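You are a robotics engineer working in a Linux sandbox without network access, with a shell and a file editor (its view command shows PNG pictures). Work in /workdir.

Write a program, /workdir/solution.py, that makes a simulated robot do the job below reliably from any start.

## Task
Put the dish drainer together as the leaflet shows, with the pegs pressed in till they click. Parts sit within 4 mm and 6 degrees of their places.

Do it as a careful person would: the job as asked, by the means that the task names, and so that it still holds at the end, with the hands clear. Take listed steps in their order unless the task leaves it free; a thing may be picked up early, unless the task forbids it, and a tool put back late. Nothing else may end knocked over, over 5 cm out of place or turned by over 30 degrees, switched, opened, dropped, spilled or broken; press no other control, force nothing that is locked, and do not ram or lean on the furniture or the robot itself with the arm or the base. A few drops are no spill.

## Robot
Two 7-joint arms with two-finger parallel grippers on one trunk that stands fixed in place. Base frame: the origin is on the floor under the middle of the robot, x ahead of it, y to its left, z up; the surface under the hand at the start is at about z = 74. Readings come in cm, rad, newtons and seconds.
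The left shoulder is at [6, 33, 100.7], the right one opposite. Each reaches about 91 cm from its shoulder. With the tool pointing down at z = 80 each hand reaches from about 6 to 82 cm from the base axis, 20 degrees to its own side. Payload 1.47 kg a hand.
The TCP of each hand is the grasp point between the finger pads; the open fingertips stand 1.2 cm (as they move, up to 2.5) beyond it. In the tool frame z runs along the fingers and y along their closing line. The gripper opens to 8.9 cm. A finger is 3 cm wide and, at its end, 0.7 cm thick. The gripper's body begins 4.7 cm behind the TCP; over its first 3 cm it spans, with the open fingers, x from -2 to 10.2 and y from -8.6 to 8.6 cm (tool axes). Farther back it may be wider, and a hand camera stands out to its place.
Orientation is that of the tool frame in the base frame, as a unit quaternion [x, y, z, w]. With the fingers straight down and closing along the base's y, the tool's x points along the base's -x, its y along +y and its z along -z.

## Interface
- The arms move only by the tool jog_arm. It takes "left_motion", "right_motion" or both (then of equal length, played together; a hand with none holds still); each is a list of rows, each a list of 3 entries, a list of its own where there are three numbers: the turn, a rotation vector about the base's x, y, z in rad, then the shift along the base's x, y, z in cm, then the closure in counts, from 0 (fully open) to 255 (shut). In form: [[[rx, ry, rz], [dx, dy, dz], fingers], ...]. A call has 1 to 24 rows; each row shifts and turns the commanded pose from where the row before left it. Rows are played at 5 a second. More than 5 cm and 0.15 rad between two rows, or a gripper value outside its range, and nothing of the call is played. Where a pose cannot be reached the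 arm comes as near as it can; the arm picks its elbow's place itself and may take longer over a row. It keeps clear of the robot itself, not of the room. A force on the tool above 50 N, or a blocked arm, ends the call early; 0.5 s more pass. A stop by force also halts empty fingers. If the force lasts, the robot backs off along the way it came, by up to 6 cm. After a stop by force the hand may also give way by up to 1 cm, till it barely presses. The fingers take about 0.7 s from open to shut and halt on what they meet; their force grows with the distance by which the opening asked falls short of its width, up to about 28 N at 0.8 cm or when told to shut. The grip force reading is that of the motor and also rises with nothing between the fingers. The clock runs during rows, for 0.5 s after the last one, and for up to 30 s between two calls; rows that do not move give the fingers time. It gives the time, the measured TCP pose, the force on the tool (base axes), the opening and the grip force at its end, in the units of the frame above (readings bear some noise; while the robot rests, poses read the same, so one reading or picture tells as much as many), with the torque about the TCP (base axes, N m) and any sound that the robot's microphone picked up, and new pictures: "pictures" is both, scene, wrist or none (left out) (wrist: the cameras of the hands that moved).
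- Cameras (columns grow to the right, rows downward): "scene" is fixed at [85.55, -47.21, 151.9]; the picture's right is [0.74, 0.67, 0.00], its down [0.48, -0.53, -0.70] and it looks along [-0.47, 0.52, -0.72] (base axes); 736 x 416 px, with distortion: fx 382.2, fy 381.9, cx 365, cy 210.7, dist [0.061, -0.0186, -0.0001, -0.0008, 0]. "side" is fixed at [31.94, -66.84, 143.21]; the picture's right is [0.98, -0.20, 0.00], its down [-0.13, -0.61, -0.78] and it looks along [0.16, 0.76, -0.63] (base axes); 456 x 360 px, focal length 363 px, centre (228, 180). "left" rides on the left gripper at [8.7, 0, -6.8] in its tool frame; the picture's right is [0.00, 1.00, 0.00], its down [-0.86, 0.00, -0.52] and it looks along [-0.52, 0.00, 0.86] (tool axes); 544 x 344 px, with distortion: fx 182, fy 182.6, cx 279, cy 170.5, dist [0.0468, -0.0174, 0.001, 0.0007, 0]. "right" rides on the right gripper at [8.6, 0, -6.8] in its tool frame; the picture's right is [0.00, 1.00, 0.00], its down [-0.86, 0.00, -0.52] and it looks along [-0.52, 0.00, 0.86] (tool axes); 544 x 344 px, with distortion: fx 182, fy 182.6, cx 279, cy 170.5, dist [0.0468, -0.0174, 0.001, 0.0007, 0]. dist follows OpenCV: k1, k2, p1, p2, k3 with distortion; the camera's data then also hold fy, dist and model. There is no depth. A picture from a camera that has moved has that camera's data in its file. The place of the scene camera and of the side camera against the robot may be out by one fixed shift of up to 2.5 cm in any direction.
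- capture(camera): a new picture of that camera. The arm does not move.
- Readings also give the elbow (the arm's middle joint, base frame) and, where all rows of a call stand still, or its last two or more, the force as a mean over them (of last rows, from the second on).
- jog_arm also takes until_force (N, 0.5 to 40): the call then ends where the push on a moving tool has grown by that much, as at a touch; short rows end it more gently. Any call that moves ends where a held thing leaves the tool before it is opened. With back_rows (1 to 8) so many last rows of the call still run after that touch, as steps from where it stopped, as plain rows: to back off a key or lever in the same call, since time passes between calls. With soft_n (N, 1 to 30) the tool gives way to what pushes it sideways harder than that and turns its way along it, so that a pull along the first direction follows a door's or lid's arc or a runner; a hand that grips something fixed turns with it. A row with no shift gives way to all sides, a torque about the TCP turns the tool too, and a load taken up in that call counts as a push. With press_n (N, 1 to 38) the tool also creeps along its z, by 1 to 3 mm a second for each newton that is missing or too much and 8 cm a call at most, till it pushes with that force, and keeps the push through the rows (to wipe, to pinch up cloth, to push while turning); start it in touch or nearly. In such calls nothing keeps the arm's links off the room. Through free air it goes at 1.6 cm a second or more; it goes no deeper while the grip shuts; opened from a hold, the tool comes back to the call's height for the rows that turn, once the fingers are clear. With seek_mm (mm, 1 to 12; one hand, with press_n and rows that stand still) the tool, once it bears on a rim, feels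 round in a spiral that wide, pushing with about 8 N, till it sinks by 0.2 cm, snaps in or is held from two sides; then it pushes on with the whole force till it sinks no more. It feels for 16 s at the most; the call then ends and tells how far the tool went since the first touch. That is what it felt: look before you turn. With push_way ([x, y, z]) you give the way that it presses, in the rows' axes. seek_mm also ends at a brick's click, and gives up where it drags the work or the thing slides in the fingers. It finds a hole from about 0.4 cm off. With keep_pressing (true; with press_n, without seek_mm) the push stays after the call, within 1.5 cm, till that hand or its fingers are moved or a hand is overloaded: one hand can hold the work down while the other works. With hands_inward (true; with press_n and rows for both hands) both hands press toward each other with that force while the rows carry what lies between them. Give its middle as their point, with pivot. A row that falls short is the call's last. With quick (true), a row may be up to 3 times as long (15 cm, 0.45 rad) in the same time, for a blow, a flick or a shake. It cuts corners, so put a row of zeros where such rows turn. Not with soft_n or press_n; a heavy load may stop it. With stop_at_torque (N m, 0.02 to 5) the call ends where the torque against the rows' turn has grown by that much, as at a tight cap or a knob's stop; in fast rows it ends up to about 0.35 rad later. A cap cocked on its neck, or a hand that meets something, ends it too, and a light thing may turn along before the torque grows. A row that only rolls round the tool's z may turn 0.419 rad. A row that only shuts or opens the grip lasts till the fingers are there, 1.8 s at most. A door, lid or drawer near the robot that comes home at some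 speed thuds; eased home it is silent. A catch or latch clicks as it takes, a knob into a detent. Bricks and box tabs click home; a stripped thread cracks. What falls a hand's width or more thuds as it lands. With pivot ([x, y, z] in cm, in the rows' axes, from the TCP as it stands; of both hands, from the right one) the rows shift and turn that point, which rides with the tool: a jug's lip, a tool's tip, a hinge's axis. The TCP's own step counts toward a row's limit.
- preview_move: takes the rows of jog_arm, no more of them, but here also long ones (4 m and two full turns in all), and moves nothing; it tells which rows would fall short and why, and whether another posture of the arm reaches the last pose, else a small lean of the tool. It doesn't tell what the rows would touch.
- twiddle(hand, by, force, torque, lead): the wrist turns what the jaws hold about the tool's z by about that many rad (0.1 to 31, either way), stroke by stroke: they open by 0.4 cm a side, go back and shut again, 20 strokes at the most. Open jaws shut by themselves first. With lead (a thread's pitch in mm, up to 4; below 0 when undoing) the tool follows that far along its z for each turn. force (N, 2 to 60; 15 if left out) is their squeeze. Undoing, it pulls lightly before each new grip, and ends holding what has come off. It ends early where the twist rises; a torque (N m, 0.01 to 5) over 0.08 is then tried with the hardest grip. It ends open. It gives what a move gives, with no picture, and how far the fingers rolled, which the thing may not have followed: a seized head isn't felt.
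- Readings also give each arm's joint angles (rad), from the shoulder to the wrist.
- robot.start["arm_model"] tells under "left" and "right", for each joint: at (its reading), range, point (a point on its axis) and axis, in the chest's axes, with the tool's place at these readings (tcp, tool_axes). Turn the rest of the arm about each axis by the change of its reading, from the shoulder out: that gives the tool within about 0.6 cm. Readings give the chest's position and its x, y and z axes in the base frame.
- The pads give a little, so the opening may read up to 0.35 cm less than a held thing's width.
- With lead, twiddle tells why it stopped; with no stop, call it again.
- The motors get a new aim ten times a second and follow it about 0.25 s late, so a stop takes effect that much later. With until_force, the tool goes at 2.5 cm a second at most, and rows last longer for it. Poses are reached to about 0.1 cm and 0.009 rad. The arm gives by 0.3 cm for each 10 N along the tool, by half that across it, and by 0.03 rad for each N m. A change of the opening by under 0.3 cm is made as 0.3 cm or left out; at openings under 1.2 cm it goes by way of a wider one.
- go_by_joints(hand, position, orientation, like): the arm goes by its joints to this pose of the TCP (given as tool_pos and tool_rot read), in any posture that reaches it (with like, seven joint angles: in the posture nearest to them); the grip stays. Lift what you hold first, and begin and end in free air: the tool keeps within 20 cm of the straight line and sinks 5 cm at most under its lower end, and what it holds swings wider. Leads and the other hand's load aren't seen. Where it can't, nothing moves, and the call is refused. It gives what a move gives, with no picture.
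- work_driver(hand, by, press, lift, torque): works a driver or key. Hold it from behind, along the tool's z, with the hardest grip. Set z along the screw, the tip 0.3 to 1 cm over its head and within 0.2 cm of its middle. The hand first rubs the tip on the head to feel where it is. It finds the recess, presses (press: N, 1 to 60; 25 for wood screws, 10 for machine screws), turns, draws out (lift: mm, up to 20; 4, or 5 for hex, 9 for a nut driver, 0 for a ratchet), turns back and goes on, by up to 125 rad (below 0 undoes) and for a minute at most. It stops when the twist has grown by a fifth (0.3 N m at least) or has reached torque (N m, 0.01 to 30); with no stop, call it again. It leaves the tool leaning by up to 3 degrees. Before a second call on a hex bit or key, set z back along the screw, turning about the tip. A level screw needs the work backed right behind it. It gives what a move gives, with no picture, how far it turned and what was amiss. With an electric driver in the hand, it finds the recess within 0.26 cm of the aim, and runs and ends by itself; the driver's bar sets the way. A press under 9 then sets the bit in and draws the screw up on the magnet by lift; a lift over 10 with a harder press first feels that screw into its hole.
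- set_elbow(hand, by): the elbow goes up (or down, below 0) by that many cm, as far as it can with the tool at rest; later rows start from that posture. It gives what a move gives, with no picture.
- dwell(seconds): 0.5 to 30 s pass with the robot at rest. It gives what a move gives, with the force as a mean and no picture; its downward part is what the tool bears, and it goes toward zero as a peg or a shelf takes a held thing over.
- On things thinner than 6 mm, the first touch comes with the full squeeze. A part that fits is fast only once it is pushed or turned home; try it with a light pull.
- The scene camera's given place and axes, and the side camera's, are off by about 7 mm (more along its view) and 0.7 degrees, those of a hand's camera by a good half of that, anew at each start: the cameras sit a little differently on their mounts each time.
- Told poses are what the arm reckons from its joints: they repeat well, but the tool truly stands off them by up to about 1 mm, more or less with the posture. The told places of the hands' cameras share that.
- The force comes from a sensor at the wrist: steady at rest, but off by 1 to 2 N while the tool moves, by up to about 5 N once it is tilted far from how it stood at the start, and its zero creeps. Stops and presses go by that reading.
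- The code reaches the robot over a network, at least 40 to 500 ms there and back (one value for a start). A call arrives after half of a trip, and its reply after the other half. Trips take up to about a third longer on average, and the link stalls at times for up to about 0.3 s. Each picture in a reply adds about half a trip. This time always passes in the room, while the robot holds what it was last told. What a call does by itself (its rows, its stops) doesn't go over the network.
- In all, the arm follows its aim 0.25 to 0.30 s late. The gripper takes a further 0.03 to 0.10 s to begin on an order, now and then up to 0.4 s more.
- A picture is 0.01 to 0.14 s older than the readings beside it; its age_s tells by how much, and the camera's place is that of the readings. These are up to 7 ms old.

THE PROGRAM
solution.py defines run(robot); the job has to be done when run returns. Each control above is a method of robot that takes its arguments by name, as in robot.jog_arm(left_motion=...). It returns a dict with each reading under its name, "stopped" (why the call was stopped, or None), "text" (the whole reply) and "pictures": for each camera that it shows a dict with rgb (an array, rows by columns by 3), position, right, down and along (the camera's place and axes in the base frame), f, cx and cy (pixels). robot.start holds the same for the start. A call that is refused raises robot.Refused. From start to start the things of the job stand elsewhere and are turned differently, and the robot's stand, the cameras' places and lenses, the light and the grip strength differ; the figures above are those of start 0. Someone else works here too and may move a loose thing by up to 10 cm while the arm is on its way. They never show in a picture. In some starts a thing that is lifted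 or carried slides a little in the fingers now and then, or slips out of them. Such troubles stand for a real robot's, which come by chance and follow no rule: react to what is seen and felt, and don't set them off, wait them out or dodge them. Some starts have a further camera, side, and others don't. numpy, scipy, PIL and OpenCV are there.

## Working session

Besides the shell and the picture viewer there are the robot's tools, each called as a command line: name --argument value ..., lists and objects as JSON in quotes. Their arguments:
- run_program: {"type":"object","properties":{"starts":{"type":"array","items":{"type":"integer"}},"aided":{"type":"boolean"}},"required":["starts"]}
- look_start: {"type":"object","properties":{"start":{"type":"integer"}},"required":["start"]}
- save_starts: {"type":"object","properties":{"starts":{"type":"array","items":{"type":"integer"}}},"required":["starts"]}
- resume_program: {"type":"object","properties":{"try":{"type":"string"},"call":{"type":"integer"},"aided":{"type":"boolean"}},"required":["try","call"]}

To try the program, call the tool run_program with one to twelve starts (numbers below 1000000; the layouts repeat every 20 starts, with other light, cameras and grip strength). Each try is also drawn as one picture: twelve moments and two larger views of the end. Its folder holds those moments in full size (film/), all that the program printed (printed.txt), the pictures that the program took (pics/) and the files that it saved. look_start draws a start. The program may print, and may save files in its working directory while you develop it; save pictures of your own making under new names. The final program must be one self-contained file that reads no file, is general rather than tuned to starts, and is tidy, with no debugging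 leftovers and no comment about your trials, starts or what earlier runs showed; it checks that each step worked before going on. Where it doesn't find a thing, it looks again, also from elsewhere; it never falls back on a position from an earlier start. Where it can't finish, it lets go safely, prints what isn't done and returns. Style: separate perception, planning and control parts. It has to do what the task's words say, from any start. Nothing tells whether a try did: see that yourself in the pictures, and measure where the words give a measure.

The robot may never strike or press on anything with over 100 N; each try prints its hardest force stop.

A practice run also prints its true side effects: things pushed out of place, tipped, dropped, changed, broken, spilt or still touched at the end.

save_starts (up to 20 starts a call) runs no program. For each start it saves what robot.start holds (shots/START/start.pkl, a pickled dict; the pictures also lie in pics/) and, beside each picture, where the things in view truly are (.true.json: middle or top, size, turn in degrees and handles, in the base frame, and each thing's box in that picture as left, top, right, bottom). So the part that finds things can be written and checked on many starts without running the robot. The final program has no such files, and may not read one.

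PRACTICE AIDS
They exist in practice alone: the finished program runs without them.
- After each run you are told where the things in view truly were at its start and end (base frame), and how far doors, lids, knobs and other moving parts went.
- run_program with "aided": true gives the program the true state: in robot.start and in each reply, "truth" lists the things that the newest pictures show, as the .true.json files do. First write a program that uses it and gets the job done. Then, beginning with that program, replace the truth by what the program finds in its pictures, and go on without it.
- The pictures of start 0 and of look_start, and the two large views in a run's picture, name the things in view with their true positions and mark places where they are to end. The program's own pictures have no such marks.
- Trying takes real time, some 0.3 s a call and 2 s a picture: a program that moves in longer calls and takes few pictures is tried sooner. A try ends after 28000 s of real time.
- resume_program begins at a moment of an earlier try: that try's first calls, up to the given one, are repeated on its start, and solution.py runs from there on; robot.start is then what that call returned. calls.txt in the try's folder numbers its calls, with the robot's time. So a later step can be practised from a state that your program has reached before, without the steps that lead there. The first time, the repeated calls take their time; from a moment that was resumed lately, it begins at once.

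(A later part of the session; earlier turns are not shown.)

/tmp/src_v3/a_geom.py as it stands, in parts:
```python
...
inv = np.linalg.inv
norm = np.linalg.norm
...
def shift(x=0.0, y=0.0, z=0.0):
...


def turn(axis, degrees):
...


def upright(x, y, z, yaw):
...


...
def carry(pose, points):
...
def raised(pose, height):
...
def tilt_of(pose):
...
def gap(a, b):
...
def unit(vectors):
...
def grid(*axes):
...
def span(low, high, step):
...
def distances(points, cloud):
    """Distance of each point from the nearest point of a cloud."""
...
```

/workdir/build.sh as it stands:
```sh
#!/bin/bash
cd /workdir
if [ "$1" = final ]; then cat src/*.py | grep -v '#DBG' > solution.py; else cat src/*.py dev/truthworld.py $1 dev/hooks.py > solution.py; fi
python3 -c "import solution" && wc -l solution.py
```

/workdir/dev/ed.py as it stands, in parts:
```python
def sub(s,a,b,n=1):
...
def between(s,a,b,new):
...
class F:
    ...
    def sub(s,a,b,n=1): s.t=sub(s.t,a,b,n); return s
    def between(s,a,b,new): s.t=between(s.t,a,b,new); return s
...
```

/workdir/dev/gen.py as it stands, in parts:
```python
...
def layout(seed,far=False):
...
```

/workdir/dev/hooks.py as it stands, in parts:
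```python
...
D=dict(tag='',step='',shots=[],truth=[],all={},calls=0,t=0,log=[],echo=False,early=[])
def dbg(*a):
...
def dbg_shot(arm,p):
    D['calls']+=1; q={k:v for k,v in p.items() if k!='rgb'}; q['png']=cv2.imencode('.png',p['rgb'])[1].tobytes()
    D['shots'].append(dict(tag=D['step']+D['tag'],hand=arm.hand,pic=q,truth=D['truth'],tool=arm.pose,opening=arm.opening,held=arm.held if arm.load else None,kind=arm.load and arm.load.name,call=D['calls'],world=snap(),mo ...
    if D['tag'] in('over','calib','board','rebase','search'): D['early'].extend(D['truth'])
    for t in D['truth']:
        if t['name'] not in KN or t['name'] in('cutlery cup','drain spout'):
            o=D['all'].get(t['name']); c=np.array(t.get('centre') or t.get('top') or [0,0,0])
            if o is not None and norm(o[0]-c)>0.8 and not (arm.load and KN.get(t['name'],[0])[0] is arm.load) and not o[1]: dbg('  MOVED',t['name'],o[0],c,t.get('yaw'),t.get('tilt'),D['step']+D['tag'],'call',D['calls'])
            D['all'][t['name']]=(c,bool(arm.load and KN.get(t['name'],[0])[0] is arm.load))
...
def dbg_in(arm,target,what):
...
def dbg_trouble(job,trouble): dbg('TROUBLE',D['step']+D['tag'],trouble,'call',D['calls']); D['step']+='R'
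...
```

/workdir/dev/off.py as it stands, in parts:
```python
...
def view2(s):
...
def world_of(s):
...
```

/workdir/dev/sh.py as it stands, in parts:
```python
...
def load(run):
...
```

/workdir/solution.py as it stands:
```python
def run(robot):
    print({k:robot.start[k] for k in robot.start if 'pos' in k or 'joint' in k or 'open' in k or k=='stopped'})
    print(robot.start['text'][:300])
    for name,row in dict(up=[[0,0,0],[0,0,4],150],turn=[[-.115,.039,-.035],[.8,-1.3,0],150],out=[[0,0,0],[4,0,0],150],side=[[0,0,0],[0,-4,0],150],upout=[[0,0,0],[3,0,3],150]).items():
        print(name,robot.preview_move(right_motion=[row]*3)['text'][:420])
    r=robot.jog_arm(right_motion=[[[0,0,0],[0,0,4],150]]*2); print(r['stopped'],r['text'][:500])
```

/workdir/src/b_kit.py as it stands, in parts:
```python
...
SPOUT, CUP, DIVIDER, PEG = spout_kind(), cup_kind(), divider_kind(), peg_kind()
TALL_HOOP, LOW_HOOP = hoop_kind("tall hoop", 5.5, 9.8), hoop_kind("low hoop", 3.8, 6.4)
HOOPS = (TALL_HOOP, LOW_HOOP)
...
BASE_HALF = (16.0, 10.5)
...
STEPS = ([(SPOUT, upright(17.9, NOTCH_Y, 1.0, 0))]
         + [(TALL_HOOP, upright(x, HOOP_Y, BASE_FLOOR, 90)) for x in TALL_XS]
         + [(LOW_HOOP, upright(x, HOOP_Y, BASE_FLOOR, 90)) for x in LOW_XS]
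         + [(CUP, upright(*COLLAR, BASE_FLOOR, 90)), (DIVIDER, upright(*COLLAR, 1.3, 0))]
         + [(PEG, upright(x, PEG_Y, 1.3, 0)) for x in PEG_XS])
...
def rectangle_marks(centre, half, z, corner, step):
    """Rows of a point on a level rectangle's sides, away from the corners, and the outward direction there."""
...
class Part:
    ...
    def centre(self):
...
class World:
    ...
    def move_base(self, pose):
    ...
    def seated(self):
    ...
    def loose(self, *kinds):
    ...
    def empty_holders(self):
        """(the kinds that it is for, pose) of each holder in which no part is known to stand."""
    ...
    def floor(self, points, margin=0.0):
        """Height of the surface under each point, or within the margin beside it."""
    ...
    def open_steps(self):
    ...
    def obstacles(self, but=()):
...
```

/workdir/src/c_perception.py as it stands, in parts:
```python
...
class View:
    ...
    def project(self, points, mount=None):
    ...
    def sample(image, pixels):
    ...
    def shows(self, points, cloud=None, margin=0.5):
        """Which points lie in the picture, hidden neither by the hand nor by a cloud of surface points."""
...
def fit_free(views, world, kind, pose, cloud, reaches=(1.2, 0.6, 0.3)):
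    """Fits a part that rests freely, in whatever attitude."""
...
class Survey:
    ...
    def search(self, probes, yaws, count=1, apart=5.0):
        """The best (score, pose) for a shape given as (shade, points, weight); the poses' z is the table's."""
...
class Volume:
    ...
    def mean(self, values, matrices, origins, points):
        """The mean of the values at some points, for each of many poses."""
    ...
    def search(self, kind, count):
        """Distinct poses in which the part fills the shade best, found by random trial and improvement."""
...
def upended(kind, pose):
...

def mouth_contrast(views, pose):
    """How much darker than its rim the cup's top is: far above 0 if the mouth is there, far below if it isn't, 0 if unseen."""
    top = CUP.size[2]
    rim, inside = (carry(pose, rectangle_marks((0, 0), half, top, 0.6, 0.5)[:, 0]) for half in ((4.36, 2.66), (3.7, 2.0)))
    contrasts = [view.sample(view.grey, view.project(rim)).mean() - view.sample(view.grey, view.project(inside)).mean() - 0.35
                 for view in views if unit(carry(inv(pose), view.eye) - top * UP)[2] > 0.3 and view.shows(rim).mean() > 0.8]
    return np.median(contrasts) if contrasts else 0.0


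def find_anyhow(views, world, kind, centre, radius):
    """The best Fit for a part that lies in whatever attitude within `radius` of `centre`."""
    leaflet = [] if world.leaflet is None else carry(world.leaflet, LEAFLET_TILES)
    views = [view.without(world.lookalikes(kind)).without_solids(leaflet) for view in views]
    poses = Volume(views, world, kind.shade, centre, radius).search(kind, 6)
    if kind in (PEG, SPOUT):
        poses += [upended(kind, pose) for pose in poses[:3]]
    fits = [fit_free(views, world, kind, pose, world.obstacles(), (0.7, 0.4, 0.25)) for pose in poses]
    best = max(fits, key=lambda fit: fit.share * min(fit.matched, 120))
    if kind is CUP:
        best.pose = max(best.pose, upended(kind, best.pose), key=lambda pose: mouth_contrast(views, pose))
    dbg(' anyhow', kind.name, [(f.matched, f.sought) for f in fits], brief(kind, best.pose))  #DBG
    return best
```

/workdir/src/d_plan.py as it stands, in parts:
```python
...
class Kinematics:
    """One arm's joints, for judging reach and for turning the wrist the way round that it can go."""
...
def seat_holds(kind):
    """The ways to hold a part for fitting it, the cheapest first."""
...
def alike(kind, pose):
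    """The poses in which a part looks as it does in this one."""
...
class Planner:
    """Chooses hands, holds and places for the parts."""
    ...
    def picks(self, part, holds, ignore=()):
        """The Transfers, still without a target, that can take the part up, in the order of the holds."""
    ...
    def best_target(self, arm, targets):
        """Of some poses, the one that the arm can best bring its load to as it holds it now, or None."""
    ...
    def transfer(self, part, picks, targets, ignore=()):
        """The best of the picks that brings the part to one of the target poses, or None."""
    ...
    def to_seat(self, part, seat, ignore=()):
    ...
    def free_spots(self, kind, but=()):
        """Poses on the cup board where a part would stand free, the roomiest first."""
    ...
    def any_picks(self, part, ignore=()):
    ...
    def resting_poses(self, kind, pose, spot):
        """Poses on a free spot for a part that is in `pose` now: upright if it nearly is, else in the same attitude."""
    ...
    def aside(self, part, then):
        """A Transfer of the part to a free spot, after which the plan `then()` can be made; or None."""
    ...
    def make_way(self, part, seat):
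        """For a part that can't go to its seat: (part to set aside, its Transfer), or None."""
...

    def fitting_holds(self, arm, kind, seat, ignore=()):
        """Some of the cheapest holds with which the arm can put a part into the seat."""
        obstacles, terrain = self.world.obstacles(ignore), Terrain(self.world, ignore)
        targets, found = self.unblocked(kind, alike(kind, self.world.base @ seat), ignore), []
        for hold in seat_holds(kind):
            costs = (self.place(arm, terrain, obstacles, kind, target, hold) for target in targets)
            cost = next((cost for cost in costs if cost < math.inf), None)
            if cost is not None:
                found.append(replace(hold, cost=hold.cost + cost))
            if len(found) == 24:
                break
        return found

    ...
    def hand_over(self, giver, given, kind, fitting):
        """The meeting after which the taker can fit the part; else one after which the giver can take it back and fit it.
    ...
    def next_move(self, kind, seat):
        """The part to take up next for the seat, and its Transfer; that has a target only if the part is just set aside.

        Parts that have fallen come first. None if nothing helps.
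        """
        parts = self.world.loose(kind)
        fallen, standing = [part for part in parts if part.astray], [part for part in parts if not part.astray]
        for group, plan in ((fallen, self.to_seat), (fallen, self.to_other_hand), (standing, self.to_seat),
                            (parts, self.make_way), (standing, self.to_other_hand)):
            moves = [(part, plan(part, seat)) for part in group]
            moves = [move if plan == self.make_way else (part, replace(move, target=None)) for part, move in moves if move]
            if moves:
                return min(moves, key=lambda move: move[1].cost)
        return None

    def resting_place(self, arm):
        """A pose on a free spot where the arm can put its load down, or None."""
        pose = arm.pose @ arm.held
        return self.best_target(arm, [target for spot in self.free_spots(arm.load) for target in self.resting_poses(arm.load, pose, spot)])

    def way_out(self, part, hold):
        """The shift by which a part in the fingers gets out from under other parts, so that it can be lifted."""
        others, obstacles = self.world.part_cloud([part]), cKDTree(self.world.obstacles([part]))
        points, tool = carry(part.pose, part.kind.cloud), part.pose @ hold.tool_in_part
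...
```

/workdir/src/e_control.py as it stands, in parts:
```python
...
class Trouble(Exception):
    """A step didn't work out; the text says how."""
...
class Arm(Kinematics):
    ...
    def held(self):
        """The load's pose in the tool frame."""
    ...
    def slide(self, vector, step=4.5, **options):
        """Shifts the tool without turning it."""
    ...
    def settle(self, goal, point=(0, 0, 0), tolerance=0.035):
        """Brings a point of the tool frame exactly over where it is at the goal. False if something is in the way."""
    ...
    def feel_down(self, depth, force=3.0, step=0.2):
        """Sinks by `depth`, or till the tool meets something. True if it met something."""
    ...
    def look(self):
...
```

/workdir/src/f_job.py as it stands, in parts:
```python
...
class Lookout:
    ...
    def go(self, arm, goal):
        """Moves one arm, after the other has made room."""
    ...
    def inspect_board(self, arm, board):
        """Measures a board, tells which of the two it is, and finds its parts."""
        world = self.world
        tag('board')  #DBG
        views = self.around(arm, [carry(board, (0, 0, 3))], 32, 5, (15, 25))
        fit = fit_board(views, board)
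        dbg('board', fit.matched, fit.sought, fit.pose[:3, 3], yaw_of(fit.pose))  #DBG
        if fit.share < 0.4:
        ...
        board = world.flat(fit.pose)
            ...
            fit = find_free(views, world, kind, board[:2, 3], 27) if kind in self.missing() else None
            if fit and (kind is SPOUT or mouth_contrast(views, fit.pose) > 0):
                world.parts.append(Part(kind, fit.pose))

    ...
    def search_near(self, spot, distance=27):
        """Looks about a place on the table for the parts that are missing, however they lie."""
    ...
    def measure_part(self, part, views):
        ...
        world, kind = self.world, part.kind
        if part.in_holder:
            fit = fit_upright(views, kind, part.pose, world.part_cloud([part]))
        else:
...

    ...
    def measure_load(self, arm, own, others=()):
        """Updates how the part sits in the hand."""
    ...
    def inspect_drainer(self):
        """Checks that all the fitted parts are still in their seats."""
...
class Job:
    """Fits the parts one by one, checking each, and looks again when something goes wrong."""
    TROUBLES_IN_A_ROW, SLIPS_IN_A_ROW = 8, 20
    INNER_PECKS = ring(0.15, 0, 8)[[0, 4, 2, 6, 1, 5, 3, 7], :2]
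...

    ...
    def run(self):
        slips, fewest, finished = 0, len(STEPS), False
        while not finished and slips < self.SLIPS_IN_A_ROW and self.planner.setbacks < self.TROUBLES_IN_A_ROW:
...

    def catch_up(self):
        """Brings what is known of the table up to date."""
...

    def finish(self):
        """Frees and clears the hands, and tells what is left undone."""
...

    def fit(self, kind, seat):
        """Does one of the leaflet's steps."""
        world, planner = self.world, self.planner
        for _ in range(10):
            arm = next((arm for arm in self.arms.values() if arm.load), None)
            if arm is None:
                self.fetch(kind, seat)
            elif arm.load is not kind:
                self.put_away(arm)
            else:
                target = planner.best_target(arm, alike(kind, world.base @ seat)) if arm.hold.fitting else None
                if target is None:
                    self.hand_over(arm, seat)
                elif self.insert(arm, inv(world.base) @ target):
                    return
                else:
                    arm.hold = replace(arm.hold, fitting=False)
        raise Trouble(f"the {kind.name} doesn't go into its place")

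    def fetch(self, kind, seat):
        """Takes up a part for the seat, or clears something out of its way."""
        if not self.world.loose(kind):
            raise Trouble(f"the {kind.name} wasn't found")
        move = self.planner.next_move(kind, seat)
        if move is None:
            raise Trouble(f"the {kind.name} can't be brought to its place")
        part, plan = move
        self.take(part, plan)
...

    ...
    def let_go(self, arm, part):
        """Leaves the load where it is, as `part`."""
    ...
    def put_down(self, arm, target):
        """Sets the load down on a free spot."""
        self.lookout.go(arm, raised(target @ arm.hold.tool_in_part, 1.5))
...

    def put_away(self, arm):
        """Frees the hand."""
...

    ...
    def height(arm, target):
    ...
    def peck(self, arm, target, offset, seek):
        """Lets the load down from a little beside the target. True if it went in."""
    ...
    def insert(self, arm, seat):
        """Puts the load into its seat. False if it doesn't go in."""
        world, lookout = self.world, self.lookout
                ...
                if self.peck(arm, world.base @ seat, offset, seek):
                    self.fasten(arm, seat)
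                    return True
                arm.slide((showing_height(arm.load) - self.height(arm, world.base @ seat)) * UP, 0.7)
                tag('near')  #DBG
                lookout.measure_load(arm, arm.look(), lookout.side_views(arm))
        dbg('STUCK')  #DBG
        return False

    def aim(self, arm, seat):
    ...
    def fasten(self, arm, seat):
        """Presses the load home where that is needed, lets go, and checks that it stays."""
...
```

```bash
cd /workdir/dev; export OMP_NUM_THREADS=1; cat > m1.py <<'E'
from off import *
def feats(v,face,half,cloud):
    inner=carry(face,grid(span(-half[0]+.75,half[0]-.75,.4),span(-half[1]+.75,half[1]-.75,.4),(0,)))
    rim=carry(face,rectangle_marks((0,0),np.array(half)-.17,0,.6,.4)[:,0])
    c=unit(carry(inv(face),v.eye))[2]
    si,sr=v.shows(inner,cloud),v.shows(rim,cloud)
    if c<.2 or si.mean()<.4 or sr.mean()<.3: return None
    g=v.sample(v.grey,v.project(inner[si])); r=v.sample(v.grey,v.project(rim[sr]))
    return c,np.percentile(g,90)-np.percentile(g,10),np.median(r)-np.median(g),np.percentile(r,25)-np.percentile(g,25),np.median(g)-v.camera.table[2]
R={'mouth':[],'side':[],'bottom':[],'lymouth':[]}
for r in ('14.8','14.6','13.2','15.0','15.1'):
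    sh=load(r)
    for s in sh:
        if not re.search('cup_R*(see|pre|close)$',s['tag']): continue
        t=[t for t in s['truth'] if t['name']=='cutlery cup']
        if not t: continue
        t=t[0]; w=world_of(s); v=view2(s); cups=[p for p in w.parts if p.kind is CUP]
        if not cups:
            nx=[x for x in sh if x['call']>s['call'] and x['world'] and any(p[0]=='cup' for p in x['world']['parts'])]
            if not nx: continue
            cups=[p for p in world_of(nx[0]).parts if p.kind is CUP]
        pose=cups[0].pose; cloud=w.obstacles(cups)
        if norm(cups[0].centre-t['centre'])>.4: continue
        if abs(tilt_of(pose)-t['tilt'])>5: pose=upended(CUP,pose)
        for name,face,half in (('lymouth' if t['tilt']>45 else 'mouth',pose@shift(z=9.45),(4.5,2.8)),('bottom',pose@turn('x',180),(4.5,2.8)),('side',pose@shift(0,2.8,4.7)@turn('x',-90),(4.5,4.7)),('side',pose@shift(0,-2.8,4.7)@turn('x',90),(4.5,4.7)),('side',pose@shift(4.5,0,4.7)@turn('y',90),(4.7,2.8)),('side',pose@shift(-4.5,0,4.7)@turn('y',-90),(4.7,2.8))):
            f=feats(v,face,half,cloud)
            if f: R[name].append(f)
for k,a in R.items():
    print(k,len(a))
    if a: print(np.percentile(a,[0,5,50,95,100],axis=0).T.round(2))
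E
python3 m1.py
```

```text
mouth 38
[[ 0.45  0.51  0.76  0.91  0.95]
 [ 0.43  0.5   0.98  1.54  1.58]
 [ 0.42  0.57  0.95  1.27  1.34]
 [ 0.47  0.55  1.13  1.7   1.73]
 [-1.58 -1.55 -1.17 -0.88 -0.67]]
side 139
[[ 0.2   0.24  0.72  0.97  0.97]
 [ 0.06  0.07  0.15  0.28  0.36]
 [-0.27 -0.12 -0.01  0.16  0.26]
 [-0.3  -0.19 -0.08  0.11  0.19]
 [-0.65 -0.51 -0.15 -0.01  0.07]]
bottom 28
[[ 0.21  0.24  0.56  0.96  0.97]
 [ 0.05  0.07  0.13  0.21  0.21]
 [-0.07 -0.01  0.14  0.23  0.24]
 [-0.08 -0.04  0.02  0.13  0.13]
 [-0.79 -0.75 -0.6  -0.47 -0.4 ]]
lymouth 0
```

```bash
cd /workdir && PYTHONPATH=dev python3 - <<'E'
from ed import F
with F('c_') as f:
    f.between('def mouth_contrast(views, pose):','def find_anyhow','''def mouth_contrast(views, pose, cloud):
    """How much darker than its rim the cup's top is: above 0 if the mouth is there, below if it isn't, 0 if unseen."""
    top, contrasts = pose @ shift(z=CUP.size[2]), []
    rim = carry(top, rectangle_marks((0, 0), (4.33, 2.63), 0, 0.6, 0.4)[:, 0])
    inside = carry(top, grid(span(-3.75, 3.75, 0.4), span(-2.05, 2.05, 0.4), (0,)))
    for view in views:
        seen = [points[view.shows(points, cloud)] for points in (rim, inside)]
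        if unit(carry(inv(top), view.eye))[2] > 0.2 and len(seen[0]) > 0.3 * len(rim) and len(seen[1]) > 0.4 * len(inside):
            light, dark = (np.percentile(view.sample(view.grey, view.project(points)), 25) for points in seen)
            contrasts.append(light - dark - 0.3)
    return np.median(contrasts) if contrasts else 0.0


''')
    f.sub("mouth_contrast(views, pose))","mouth_contrast(views, pose, world.obstacles()))")
with F('d_') as f:
    f.sub('''    def fitting_holds(self''','''    def slots(self):
        """The poses in which a hoop can be put back on its board."""
        return [slot @ turn("z", angle) for kinds, slot in self.world.empty_holders() if kinds is HOOPS for angle in (0, 180)]

    def dig_out(self, part):
        """For a fallen part: (a fitted hoop that keeps the hands from it, its Transfer back to a slot), or None."""
        hoops = sorted((hoop for hoop in self.world.seated() if hoop.kind in HOOPS), key=lambda hoop: norm(hoop.centre - part.centre))
        count = next((count for count in range(len(hoops) + 1) if next(self.any_picks(part, hoops[:count]), None)), 0)
        moves = ((hoop, self.transfer(hoop, self.picks(hoop, seat_holds(hoop.kind)), self.slots())) for hoop in hoops[:count])
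        return next(((hoop, move) for hoop, move in moves if move), None)

    def clear_base(self, kind):
        """The next move that gets a fallen part out of the base while a part of another kind is due, or None."""
        for part in self.world.parts:
            if part.astray and part.kind is not kind and np.all(abs(carry(inv(self.world.base), part.centre)[:2]) < BASE_HALF):
                move = self.aside(part, lambda: next(self.any_picks(part), None))
                return (part, move) if move else self.dig_out(part)
        return None

    def fitting_holds(self''')
    f.between('''        parts = self.world.loose(kind)
        fallen, standing''','''    def resting_place''','''        parts = self.world.loose(kind)
        fallen, standing = [part for part in parts if part.astray], [part for part in parts if not part.astray]

        def onward(plan):
            return lambda part: (move := plan(part, seat)) and (part, replace(move, target=None))

        for group, plan in (([kind], self.clear_base), (fallen, onward(self.to_seat)), (fallen, onward(self.to_other_hand)), (fallen, self.dig_out),
                            (standing, onward(self.to_seat)), (parts, lambda part: self.make_way(part, seat)), (standing, onward(self.to_other_hand))):
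            moves = [move for move in map(plan, group) if move]
            if moves:
                return min(moves, key=lambda move: move[1].cost)
        return None

''')
    f.sub('''        pose = arm.pose @ arm.held
        return self.best_target(arm, [target for spot in self.free_spots(arm.load) for target in self.resting_poses(arm.load, pose, spot)])
''','''        pose = arm.pose @ arm.held
        slot = self.best_target(arm, self.slots()) if arm.load in HOOPS and arm.hold.fitting else None
        if slot is not None:
            return slot
        return self.best_target(arm, [target for spot in self.free_spots(arm.load) for target in self.resting_poses(arm.load, pose, spot)])
''')
with F('f_') as f:
    f.sub("mouth_contrast(views, fit.pose) > 0","mouth_contrast(views, fit.pose, None) > 0")
    f.sub('''        if part.in_holder:
            fit = fit_upright''','''        if part.in_holder or part.seat is not None:
            fit = fit_upright''')
    f.sub("TROUBLES_IN_A_ROW, SLIPS_IN_A_ROW = 8, 20","MOST_SETBACKS, MOST_ACTIONS = 8, 60     # for one step")
    f.between('''        slips, fewest, finished''','''    def catch_up''','''        world, planner = self.world, self.planner
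        actions, fewest, finished = 0, len(STEPS), False
        while not finished and actions < self.MOST_ACTIONS and planner.setbacks < self.MOST_SETBACKS:
            actions += 1
            try:
                self.catch_up()
                if world.open_steps():
                    self.advance(*world.open_steps()[0])
                else:
                    self.lookout.inspect_drainer()
                    finished = True
            except Slip as slip:
                print(f"Searching, as {slip}.")
                dbg_trouble(self, slip)  #DBG
                self.lookout.hints.append(slip.place)
            except Trouble as trouble:
                print(f"Looking again, as {trouble}.")
                dbg_trouble(self, trouble)  #DBG
                self.surveyed = False
                planner.setbacks += 1
            if len(world.open_steps()) < fewest:
                actions, fewest, planner.setbacks = 0, len(world.open_steps()), 0
        self.finish()

''')
    f.between('''    def fit(self, kind, seat):''','''    def fetch(self''','''    def advance(self, kind, seat):
        """Takes the next action toward one of the leaflet's steps."""
        arm = next((arm for arm in self.arms.values() if arm.load), None)
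        if arm is None:
            return self.fetch(kind, seat)
        if arm.load is not kind:
            return self.put_away(arm)
        target = self.planner.best_target(arm, alike(kind, self.world.base @ seat)) if arm.hold.fitting else None
        if target is None:
            return self.hand_over(arm, seat)
        return self.insert(arm, inv(self.world.base) @ target)

''')
    f.sub('''        """Puts the load into its seat. False if it doesn't go in."""''','''        """Puts the load into its seat."""''')
    f.sub('''                    self.fasten(arm, seat)
                    return True
''','''                    return self.fasten(arm, seat)
''')
    f.sub('''        dbg('STUCK')  #DBG
        return False
''','''        arm.hold = replace(arm.hold, fitting=False)
        raise Trouble(f"the {arm.load.name} doesn't go into its seat")
''')
    f.between('''        """Sets the load down on a free spot."""''','''    def put_away''','''        """Sets the load down on a free spot, or a hoop in a slot."""
        part = Part(arm.load, target)
        slotted = any(gap(target, slot) < 0.1 for slot in self.planner.slots())
        self.lookout.go(arm, raised(target @ arm.hold.tool_in_part, 2.5 if slotted else 1.5))
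        if slotted:
            self.lookout.measure_load(arm, arm.look())
            part.in_holder = any(self.peck(arm, target, across * target[:2, 1], False) for across in (0, 0.15, -0.15, 0.3, -0.3, 0.45, -0.45))
        else:
            arm.feel_down(3.5)
        self.let_go(arm, part)
        if part.astray:
            self.world.parts.remove(part)
            self.lookout.search_near(part.centre)

''')
E
./build.sh dev/exp3.py; cd dev; export OMP_NUM_THREADS=1; cat > q2.py <<'E'
from off import *
import time
st=pickle.load(open('/workdir/shots/1/start.pkl','rb'))
def planner(w):
    a={h:Kinematics(st,h) for h in('left','right')}; a['left'].other=a['right']; a['right'].other=a['left']; return Planner(w,a)
def play(w):
    P=planner(w)
    for _ in range(16):
        if not w.open_steps(): break
        t=time.time(); kind,seat=w.open_steps()[0]; m=P.next_move(kind,seat)
        if m is None: print('NONE',kind.name,time.time()-t); break
        part,g=m; print(kind.name,'->',part.kind.name,'seated' if part.seat is not None else '',part.centre,'l' if g.arm.side>0 else 'r',g.hold.width,g.hold.fitting,round(180-tilt_of(part.pose@g.hold.tool_in_part)),None if g.target is None else g.target[:3,3],round(g.cost,1),round(time.time()-t,1))
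        if g.target is None: part.seat=seat; part.in_holder=False; w.move_base(w.base)
        else: part.pose=g.target; part.seat=None; part.in_holder=any(gap(g.target,s)<.1 for s in P.slots())
if __name__=='__main__':
    sh=load('15.0'); s=[s for s in sh if s['call']>1153 and s['tag'].startswith('10peg_')][0]; play(world_of(s))
    sh=load('15.1'); ss=[s for s in sh if s['tag']=='7cup_Rclose'][12:18]; w=world_of([s for s in sh if s['tag']=='7cup_pre'][1]); cup=w.loose(CUP)[0]
    for k in range(0,60,6):
        vs=[view2(s) for s in [s for s in sh if s['tag']=='7cup_Rclose'][k:k+6]]; w2=world_of(vs[0].s)
        if k in (12,18): f=find_anyhow(vs,w2,CUP,cup.centre,10); print(tilt_of(f.pose),[mouth_contrast(vs,p,w2.obstacles()) for p in (f.pose,upended(CUP,f.pose))])
    cup.pose=upended(CUP,cup.pose); play(w)
E
python3 q2.py
```

```text
2587 solution.py
peg -> peg  [ 61.255 -29.139  80.8  ] r 1.25 True 0 None 0.0 10.2
NONE peg 11.376935243606567
 anyhow cup [(116, 422), (133, 423), (108, 429), (180, 423), (136, 423), (121, 410)] T-
176.59423436312755 [0.0, np.float32(-0.34475666)]
 anyhow cup [(123, 424), (116, 417), (119, 408), (191, 426), (119, 411), (116, 420)] T-
176.15728965968827 [0.0, np.float32(-0.34597737)]
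NONE cup 27.949248790740967
```

```bash
cd /workdir && PYTHONPATH=dev python3 - <<'E'
from ed import F
with F('c_') as f:
    f.sub('''    fits = [fit_free(views, world, kind, pose, world.obstacles(), (0.7, 0.4, 0.25)) for pose in poses]
''','''    fits = [fit_free(views, world, kind, pose, world.obstacles(), (0.7, 0.4, 0.25)) for pose in poses]
    if kind is CUP and max(fit.share for fit in fits) < 0.7:       # a box fills much the same space whichever side is up
        poses = [pose @ shift(*kind.middle) @ turn(axis, 90) @ shift(*-kind.middle) for pose in poses[:3] for axis in "xyz"]
        fits += [fit_free(views, world, kind, pose, world.obstacles(), (2.5, 2.0, 1.2, 0.7, 0.4, 0.25)) for pose in poses]
''')
E
cd dev; export OMP_NUM_THREADS=1; cat > q3.py <<'E'
from q2 import *
sh=load('15.0'); s=[s for s in sh if s['call']>1153 and s['tag'].startswith('10peg_')][0]; w=world_of(s); P=planner(w)
peg=[p for p in w.parts if p.astray][0]; print(carry(inv(w.base)@peg.pose,[(0,0,0),(0,0,11.4)]))
hoops=sorted((h for h in w.seated() if h.kind in HOOPS),key=lambda h:norm(h.centre-peg.centre))
for n in range(7):
    ps=list(itertools.islice(P.any_picks(peg,hoops[:n]),5)); print(n,[(p.hold.point[2],round(p.cost,1)) for p in ps])
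for h in hoops: print(h.kind.name,len(list(itertools.islice(P.picks(h,seat_holds(h.kind)),50))),P.transfer(h,P.picks(h,seat_holds(h.kind)),P.slots()) is not None)
sh=load('15.1')
for k in range(0,60,6):
    vs=[view2(s) for s in [s for s in sh if s['tag']=='7cup_Rclose'][k:k+6]]; w2=world_of(vs[0].s); D['truth']=vs[0].s['truth']
    find_anyhow(vs,w2,CUP,np.array([t['centre'] for t in D['truth'] if t['name']=='cutlery cup'][0]),10)
E
python3 q3.py | sed -E 's/\), \(/ /g; s/, /\//g' | cut -c1-220
```

```text
[[ 2.413  8.325  2.172]
 [ 2.722 -3.057  1.599]]
0 []
1 []
2 []
3 []
4 []
5 []
6 []
low hoop 31 True
low hoop 8 True
tall hoop 50 True
tall hoop 50 True
tall hoop 50 True
tall hoop 50 True
 anyhow cup [(367/412 372/412 369/412 368/412 82/396 369/412)] T d=[-0.11  0.07  0.1 ] yaw=-23.0 tilt=97/97.4
 anyhow cup [(140/415 147/424 195/420 426/450 104/428 120/426)] T d=[-0.1  0.1  0.1] yaw=-19.3 tilt=97/97.3
 anyhow cup [(117/422 172/424 96/429 125/421 391/444 180/423)] T d=[-0.06  0.09  0.08] yaw=-26.5 tilt=98/98.5
 anyhow cup [(119/426 187/427 416/447 130/425 180/420 134/422)] T d=[ 0.03 -0.08  0.07] yaw=-26.5 tilt=98/98.4
 anyhow cup [(105/419 175/421 115/428 411/445 178/423 104/425)] T d=[ 0.07 -0.08  0.07] yaw=-28.9 tilt=98/98.0
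 anyhow cup [(128/416 139/424 186/423 100/427 414/447 188/417)] T d=[-0.07  0.11  0.04] yaw=-18.5 tilt=97/97.3
 anyhow cup [(120/417 101/425 108/416 420/447 146/419 420/447)] T d=[-0.08  0.1   0.07] yaw=-21.0 tilt=97/97.0
 anyhow cup [(120/423 114/422 142/424 196/422 422/449 198/423)] T d=[-0.05  0.08  0.06] yaw=-23.8 tilt=97/97.1
 anyhow cup [(119/424 114/423 121/415 95/429 406/451 138/414)] T d=[-0.05  0.06  0.05] yaw=-24.3 tilt=97/96.7
 anyhow cup [(363/416 114/383 368/416 371/416 363/416 367/415)] T d=[-0.05  0.11  0.06] yaw=-24.2 tilt=97/97.7
```

```bash
cd /workdir && PYTHONPATH=dev python3 - <<'E'
from ed import F
with F('d_') as f:
    f.between('    def slots(self):','    def clear_base','''    def slots(self, kind):
        """The poses in which a hoop or the divider can be put back on its board."""
        return [pose for kinds, slot in self.world.empty_holders() if kind in kinds and kind is not PEG for pose in alike(kind, slot)]

    def dig_out(self, part):
        """If fitted parts keep the hands from a fallen one: (the one that was fitted last, its Transfer back to its board). Else None."""
        fitted = [other for other in self.world.seated() if other.kind not in (SPOUT, PEG)]
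        if next(self.any_picks(part), None) or not next(self.any_picks(part, fitted), None):
            return None
        for other in (other for other in reversed(fitted) if other.kind is fitted[-1].kind):
            move = (self.aside(other, lambda: self.to_seat(other, other.seat)) if other.kind is CUP
                    else self.transfer(other, self.picks(other, seat_holds(other.kind)), self.slots(other.kind)))
            if move:
                return other, move
        return None

''')
    f.sub("self.best_target(arm, self.slots()) if arm.load in HOOPS and arm.hold.fitting else None","self.best_target(arm, self.slots(arm.load)) if arm.hold.fitting else None")
with F('f_') as f:
    f.sub('''        if part.in_holder or part.seat is not None:
            fit = fit_upright''','''        if part.seat is not None:
            return
        if part.in_holder:
            fit = fit_upright''')
    f.sub("if kind in (CUP, SPOUT, DIVIDER) or part.astray:","if part.astray or part.seat is None and kind in (CUP, SPOUT, DIVIDER):")
    f.sub("        arm.slide(3.5 * UP, 0.7)\n","        arm.slide((3.5 if part.seat is None else kind.entry + 2) * UP, 0.7)\n")
    f.sub("8, 60  ","8, 80  ")
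    f.between('''        """Sets the load down on a free spot, or a hoop in a slot."""''','''        self.let_go(arm, part)
        if part.astray''','''        """Sets the load down on a free spot or in a slot."""
        part = Part(arm.load, target)
        if any(gap(target, slot) < 0.1 for slot in self.planner.slots(arm.load)):
            part.in_holder = self.slot_in(arm, target)
        else:
            self.lookout.go(arm, raised(target @ arm.hold.tool_in_part, 1.5))
            arm.feel_down(3.5)
''')
    f.sub('''    def put_down(self, arm, target):''','''    def slot_in(self, arm, target):
        """Lets the load down into a slot of its board. True if it went in."""
        self.lookout.go(arm, raised(target @ arm.hold.tool_in_part, 3.5))
        self.lookout.measure_load(arm, arm.look())
        for across in (0, 0.15, -0.15, 0.3, -0.3, 0.45, -0.45):
            arm.slide(0.6 * UP)
            arm.settle(raised(target, 2.3) @ shift(y=across) @ arm.hold.tool_in_part, arm.held[:3, 3])
            arm.feel_down(2.8)
            dbg_in(arm, target, f'slot {across}')  #DBG
            if self.height(arm, target) < 0.7:
                return True
        return False

    def put_down(self, arm, target):''')
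E
./build.sh dev/exp3.py; cd dev; export OMP_NUM_THREADS=1; sed -i 's/P.slots())/P.slots(part.kind))/; s/range(16)/range(24)/' q2.py; python3 - <<'E'
from q2 import *
sh=load('15.0'); s=[s for s in sh if s['call']>1153 and s['tag'].startswith('10peg_')][0]; play(world_of(s))
sh=load('15.1'); w=world_of([s for s in sh if s['tag']=='7cup_pre'][1]); cup=w.loose(CUP)[0]; cup.pose=upended(CUP,cup.pose); play(w)
E
```

```text
2608 solution.py
peg -> divider seated [35.931  0.779 80.9  ] r 0.3 True 0 [ 40.318 -30.716  74.9  ] 0.3 3.3
divider -> cup seated [35.931  0.779 79.63 ] l 5.6 True 0 [ 47.737 -18.619  74.9  ] 0.0 3.1
cup -> low hoop seated [42.109  3.636 78.08 ] l 0.6 True 20 [40.896 39.633 74.9  ] 0.2 1.6
low hoop -> low hoop seated [45.592  4.547 78.08 ] l 0.6 True 20 [41.655 47.094 74.9  ] 0.0 1.5
low hoop -> tall hoop seated [49.075  5.458 79.78 ] l 0.6 True 20 [42.415 54.556 74.9  ] 0.2 1.4
tall hoop -> peg  [43.886  4.479 75.885] r 1.25 False 0 [ 45.667 -32.507  76.045] 1.6 1.9
tall hoop -> tall hoop  [42.415 54.556 79.8  ] l 0.6 True 20 None 0.0 0.0
low hoop -> low hoop  [41.655 47.094 78.1  ] l 0.6 True 20 None 0.0 0.1
low hoop -> low hoop  [40.896 39.633 78.1  ] l 0.6 True 20 None 0.0 0.0
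cup -> cup  [ 47.737 -18.619  79.65 ] r 5.6 True 0 None 0.0 0.0
divider -> divider  [ 40.318 -30.716  80.5  ] r 0.3 True 0 None 0.0 0.0
peg -> peg  [ 50.791 -34.988  75.758] r 1.25 False 0 None 1.7 4.9
peg -> peg  [ 61.255 -29.139  80.8  ] r 1.25 True 0 None 0.0 0.1
NONE cup 9.364909887313843
```

```bash
cd /workdir/dev; cat fall.py
```

```text
from scipy.spatial import cKDTree

def unexplained(view, world, shade):
    """The view's pixels that show neither the hand nor something known that could be taken for the shade."""
    free = view.free.copy()
    known = [carry(part.pose, part.kind.cloud) for part in world.parts if part.kind not in HOOPS or shade == "chrome"]
    if shade == "chrome":
        known.append(carry(world.base, BASE_GLINTS))
    points = np.concatenate(known + [np.zeros((0, 3))])
    for (u, v), scale in zip(view.project(points), view.scale(points)):
        if abs(u) + abs(v) < 3000:
            cv2.circle(free, (round(u), round(v)), math.ceil(min(0.35 * scale, 12)), 0, -1)
    return free

BASE_GLINTS = np.concatenate([rectangle_marks((0, 0), (15.82, 10.28), BASE_RIM, 0.3, 0.3)[:, 0], rectangle_marks(COLLAR, (3.05, 4.75), COLLAR_TOP, 0, 0.3)[:, 0]]
                             + [ring(radius + 0.2, SOCKET_TOP - 0.1, 10) + (x, y, 0) for (x, y, _), radius in zip(BORES, BORE_RADII)])


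class Volume:
    """From 0 to 1, how much some views agree on a shade in the space over a piece of the table; -1 under the surfaces."""
    STEP = 0.3

    def __init__(self, views, world, shade, centre, radius):
        self.low = np.r_[centre[:2] - radius, world.table - 0.6]
        shape = np.ceil(np.array([2 * radius, 2 * radius, PARTS_HEIGHT + 2]) / self.STEP).astype(int)
        cells = (self.low + self.STEP * np.moveaxis(np.indices(shape), 0, -1)).reshape(-1, 3)
        votes, count = np.zeros(len(cells)), np.zeros(len(cells))
        for view in views:
            free = unexplained(view, world, shade)
            u, v = np.clip(np.rint(view.project(cells)), 0, np.array(free.shape[::-1]) - 1).astype(int).T
            votes += (view.shade(shade) * free)[v, u]
            count += free[v, u]
        self.values = (((votes + 0.3) / (count + 0.8)) ** 2).reshape(shape).astype(np.float32)
        self.cells = cells
        self.buried = (cells[:, 2] < world.floor(cells) - 0.2).reshape(shape)
        self.buried[[0, -1]] = self.buried[:, [0, -1]] = self.buried[:, :, -1] = True
        self.values[self.buried] = 0

    def scores(self, values, matrices, origins, points):
        places = (matrices @ points.T.astype(np.float32) + (origins - self.low).astype(np.float32)[:, :, None]) / self.STEP + 0.5
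        i, j, k = (np.clip(places[:, axis].astype(np.int32), 0, size - 1) for axis, size in enumerate(values.shape))
        return values[i, j, k].mean(axis=1)

    def search(self, kind, count):
        """The poses in which the part best fills the shade, by random trial and improvement: (score, pose), best first."""
        random = np.random.default_rng(0)
        core = kind.core - kind.middle
        around = grid(*(span(low - 1.2, high + 1.2, 0.4) for low, high in zip(core.min(axis=0), core.max(axis=0))))
        halo = around[abs(cKDTree(core).query(around)[0] - 1.05) < 0.15]
        halo = halo[~np.all(abs(halo) < np.array(kind.size) / 2, axis=1)] if kind is CUP else halo
        odds = self.values.ravel().astype(float) ** 4
        matrices = Rotation.random(120000, random).as_matrix().astype(np.float32)
        origins = self.cells[random.choice(len(odds), len(matrices), p=odds / odds.sum())] - np.einsum("nij,nj->ni", matrices, random.choice(core, len(matrices)))
        for blur, keep, probes in ((0.7, 2000, 24), (0.4, 300, 48), (0.15, 60, 160)):
            values = ndimage.gaussian_filter(self.values, blur / self.STEP)
            inner = np.where(self.buried, -1, values)
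            inside, outside = (points[np.linspace(0, len(points) - 1, probes).astype(int)] for points in (core, halo))

            def worth(matrices, origins):
                return self.scores(inner, matrices, origins, inside) - self.scores(values, matrices, origins, outside)

            scores = worth(matrices, origins)
            best = np.argsort(-scores)[:keep]
            matrices, origins, scores = matrices[best], origins[best], scores[best]
            for _ in range(60):
                size = blur * random.uniform(0.1, 1.2, (keep, 1))
                tried = (Rotation.from_rotvec(random.normal(size=(keep, 3)) * size / 4).as_matrix().astype(np.float32) @ matrices,
                         origins + random.normal(size=(keep, 3)) * size)
                new = worth(*tried)
                better = new > scores
                matrices[better], origins[better], scores[better] = tried[0][better], tried[1][better], new[better]
        found = []
        for k in np.argsort(-scores):
            pose = frame(Rotation.from_matrix(matrices[k]).as_matrix(), origins[k]) @ shift(*-kind.middle)
            if all(cKDTree(carry(other, kind.core)).query(carry(pose, kind.core))[0].max() > 0.8 for _, other in found):
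                found.append((float(scores[k]), pose))
        return found[:count]
```

```bash
cd /workdir/dev; cat > cover.py <<'E'
from gen import *
import collections
ATT={SPOUT:dict(side=turn('x',90),top=turn('x',180),back=turn('y',-90)),CUP:dict(wide=turn('x',90),narrow=turn('y',90),top=turn('x',180)),DIVIDER:dict(flat=turn('x',90)),PEG:dict(flat=turn('x',91.8)),TALL_HOOP:dict(flat=turn('x',90)),LOW_HOOP:dict(flat=turn('x',90))}
def case(seed,kind,att):
    r=np.random.default_rng(seed); w=layout(seed); idx=[i for i,(k,_) in enumerate(STEPS) if k is kind]; n=r.choice(idx)
    for k,seat in STEPS[:n]:
        p=w.loose(k)[0]; p.seat=seat; p.in_holder=False
    w.move_base(w.base); p=w.loose(kind)[0]; home=p.centre; w.parts.remove(p)
    for _ in range(2000):
        t=r.uniform(0,1)**1.5; c=home*(1-t)+w.base[:3,3]*t+r.normal(size=3)*5
        pose=upright(*c[:2],0,r.uniform(0,360))@ATT[kind][att]@shift(*-kind.middle); pts=carry(pose,kind.cloud); fl=w.floor(pts)
        if fl.max()-fl.min()>.1 or c[0]<30: continue
        pose=raised(pose,(fl-pts[:,2]).max()); pts=carry(pose,kind.cloud); ob=w.obstacles()
        inside=np.all(abs(carry(inv(pose),ob)-kind.middle)<np.array(kind.size)/2,axis=1).any() and kind not in HOOPS
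        if distances(pts,ob).min()>.3 and not inside: break
    part=Part(kind,pose); w.parts.append(part); P=planner(w); out=[]; t0=time.time()
    for _ in range(30):
        if not any(q.astray for q in w.parts): return 'ok',out,time.time()-t0
        k,seat=w.open_steps()[0]; m=P.next_move(k,seat)
        if m is None: break
        q,g=m
        if g.target is None:
            q.seat=seat; q.in_holder=False; w.move_base(w.base)
            if q is part: out.append(f"w{g.hold.width}/l{180-tilt_of(pose@g.hold.tool_in_part):.0f}/c{g.cost:.0f}")
        else: out.append('-'+q.kind.name[:3]); q.pose=g.target; q.seat=None; q.in_holder=any(gap(g.target,s)<.1 for s in P.slots(q.kind))
    where='base' if np.all(abs(carry(inv(w.base),part.centre)[:2])<BASE_HALF) else 'board' if w.floor(part.centre[None])[0]>74.1 else 'table'
    return 'FAIL',out+[where,part.centre.round(),'pick' if next(P.any_picks(part),None) else 'nopick'],time.time()-t0
if __name__=='__main__':
  for kind in ATT:
    for att in ATT[kind]:
        if len(sys.argv)>2 and not any(a in kind.name+att for a in sys.argv[2:]): continue
        res=[(s,*case(s,kind,att)) for s in range(200,200+int(sys.argv[1]))]
        print(kind.name,att,sum(r[1]=='ok' for r in res),'/',len(res),f"{max(r[3] for r in res):.0f}s",' '.join(''.join(r[2]) for r in res if r[1]=='ok'),flush=True)
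        for r in res:
            if r[1]!='ok': print('    ',r[0],*r[2],flush=True)
E
cd /workdir; ./build.sh; (cd dev; OMP_NUM_THREADS=1 nice python3 cover.py 12 > /tmp/cover.txt 2>&1 &)
```

```text
2590 solution.py
```

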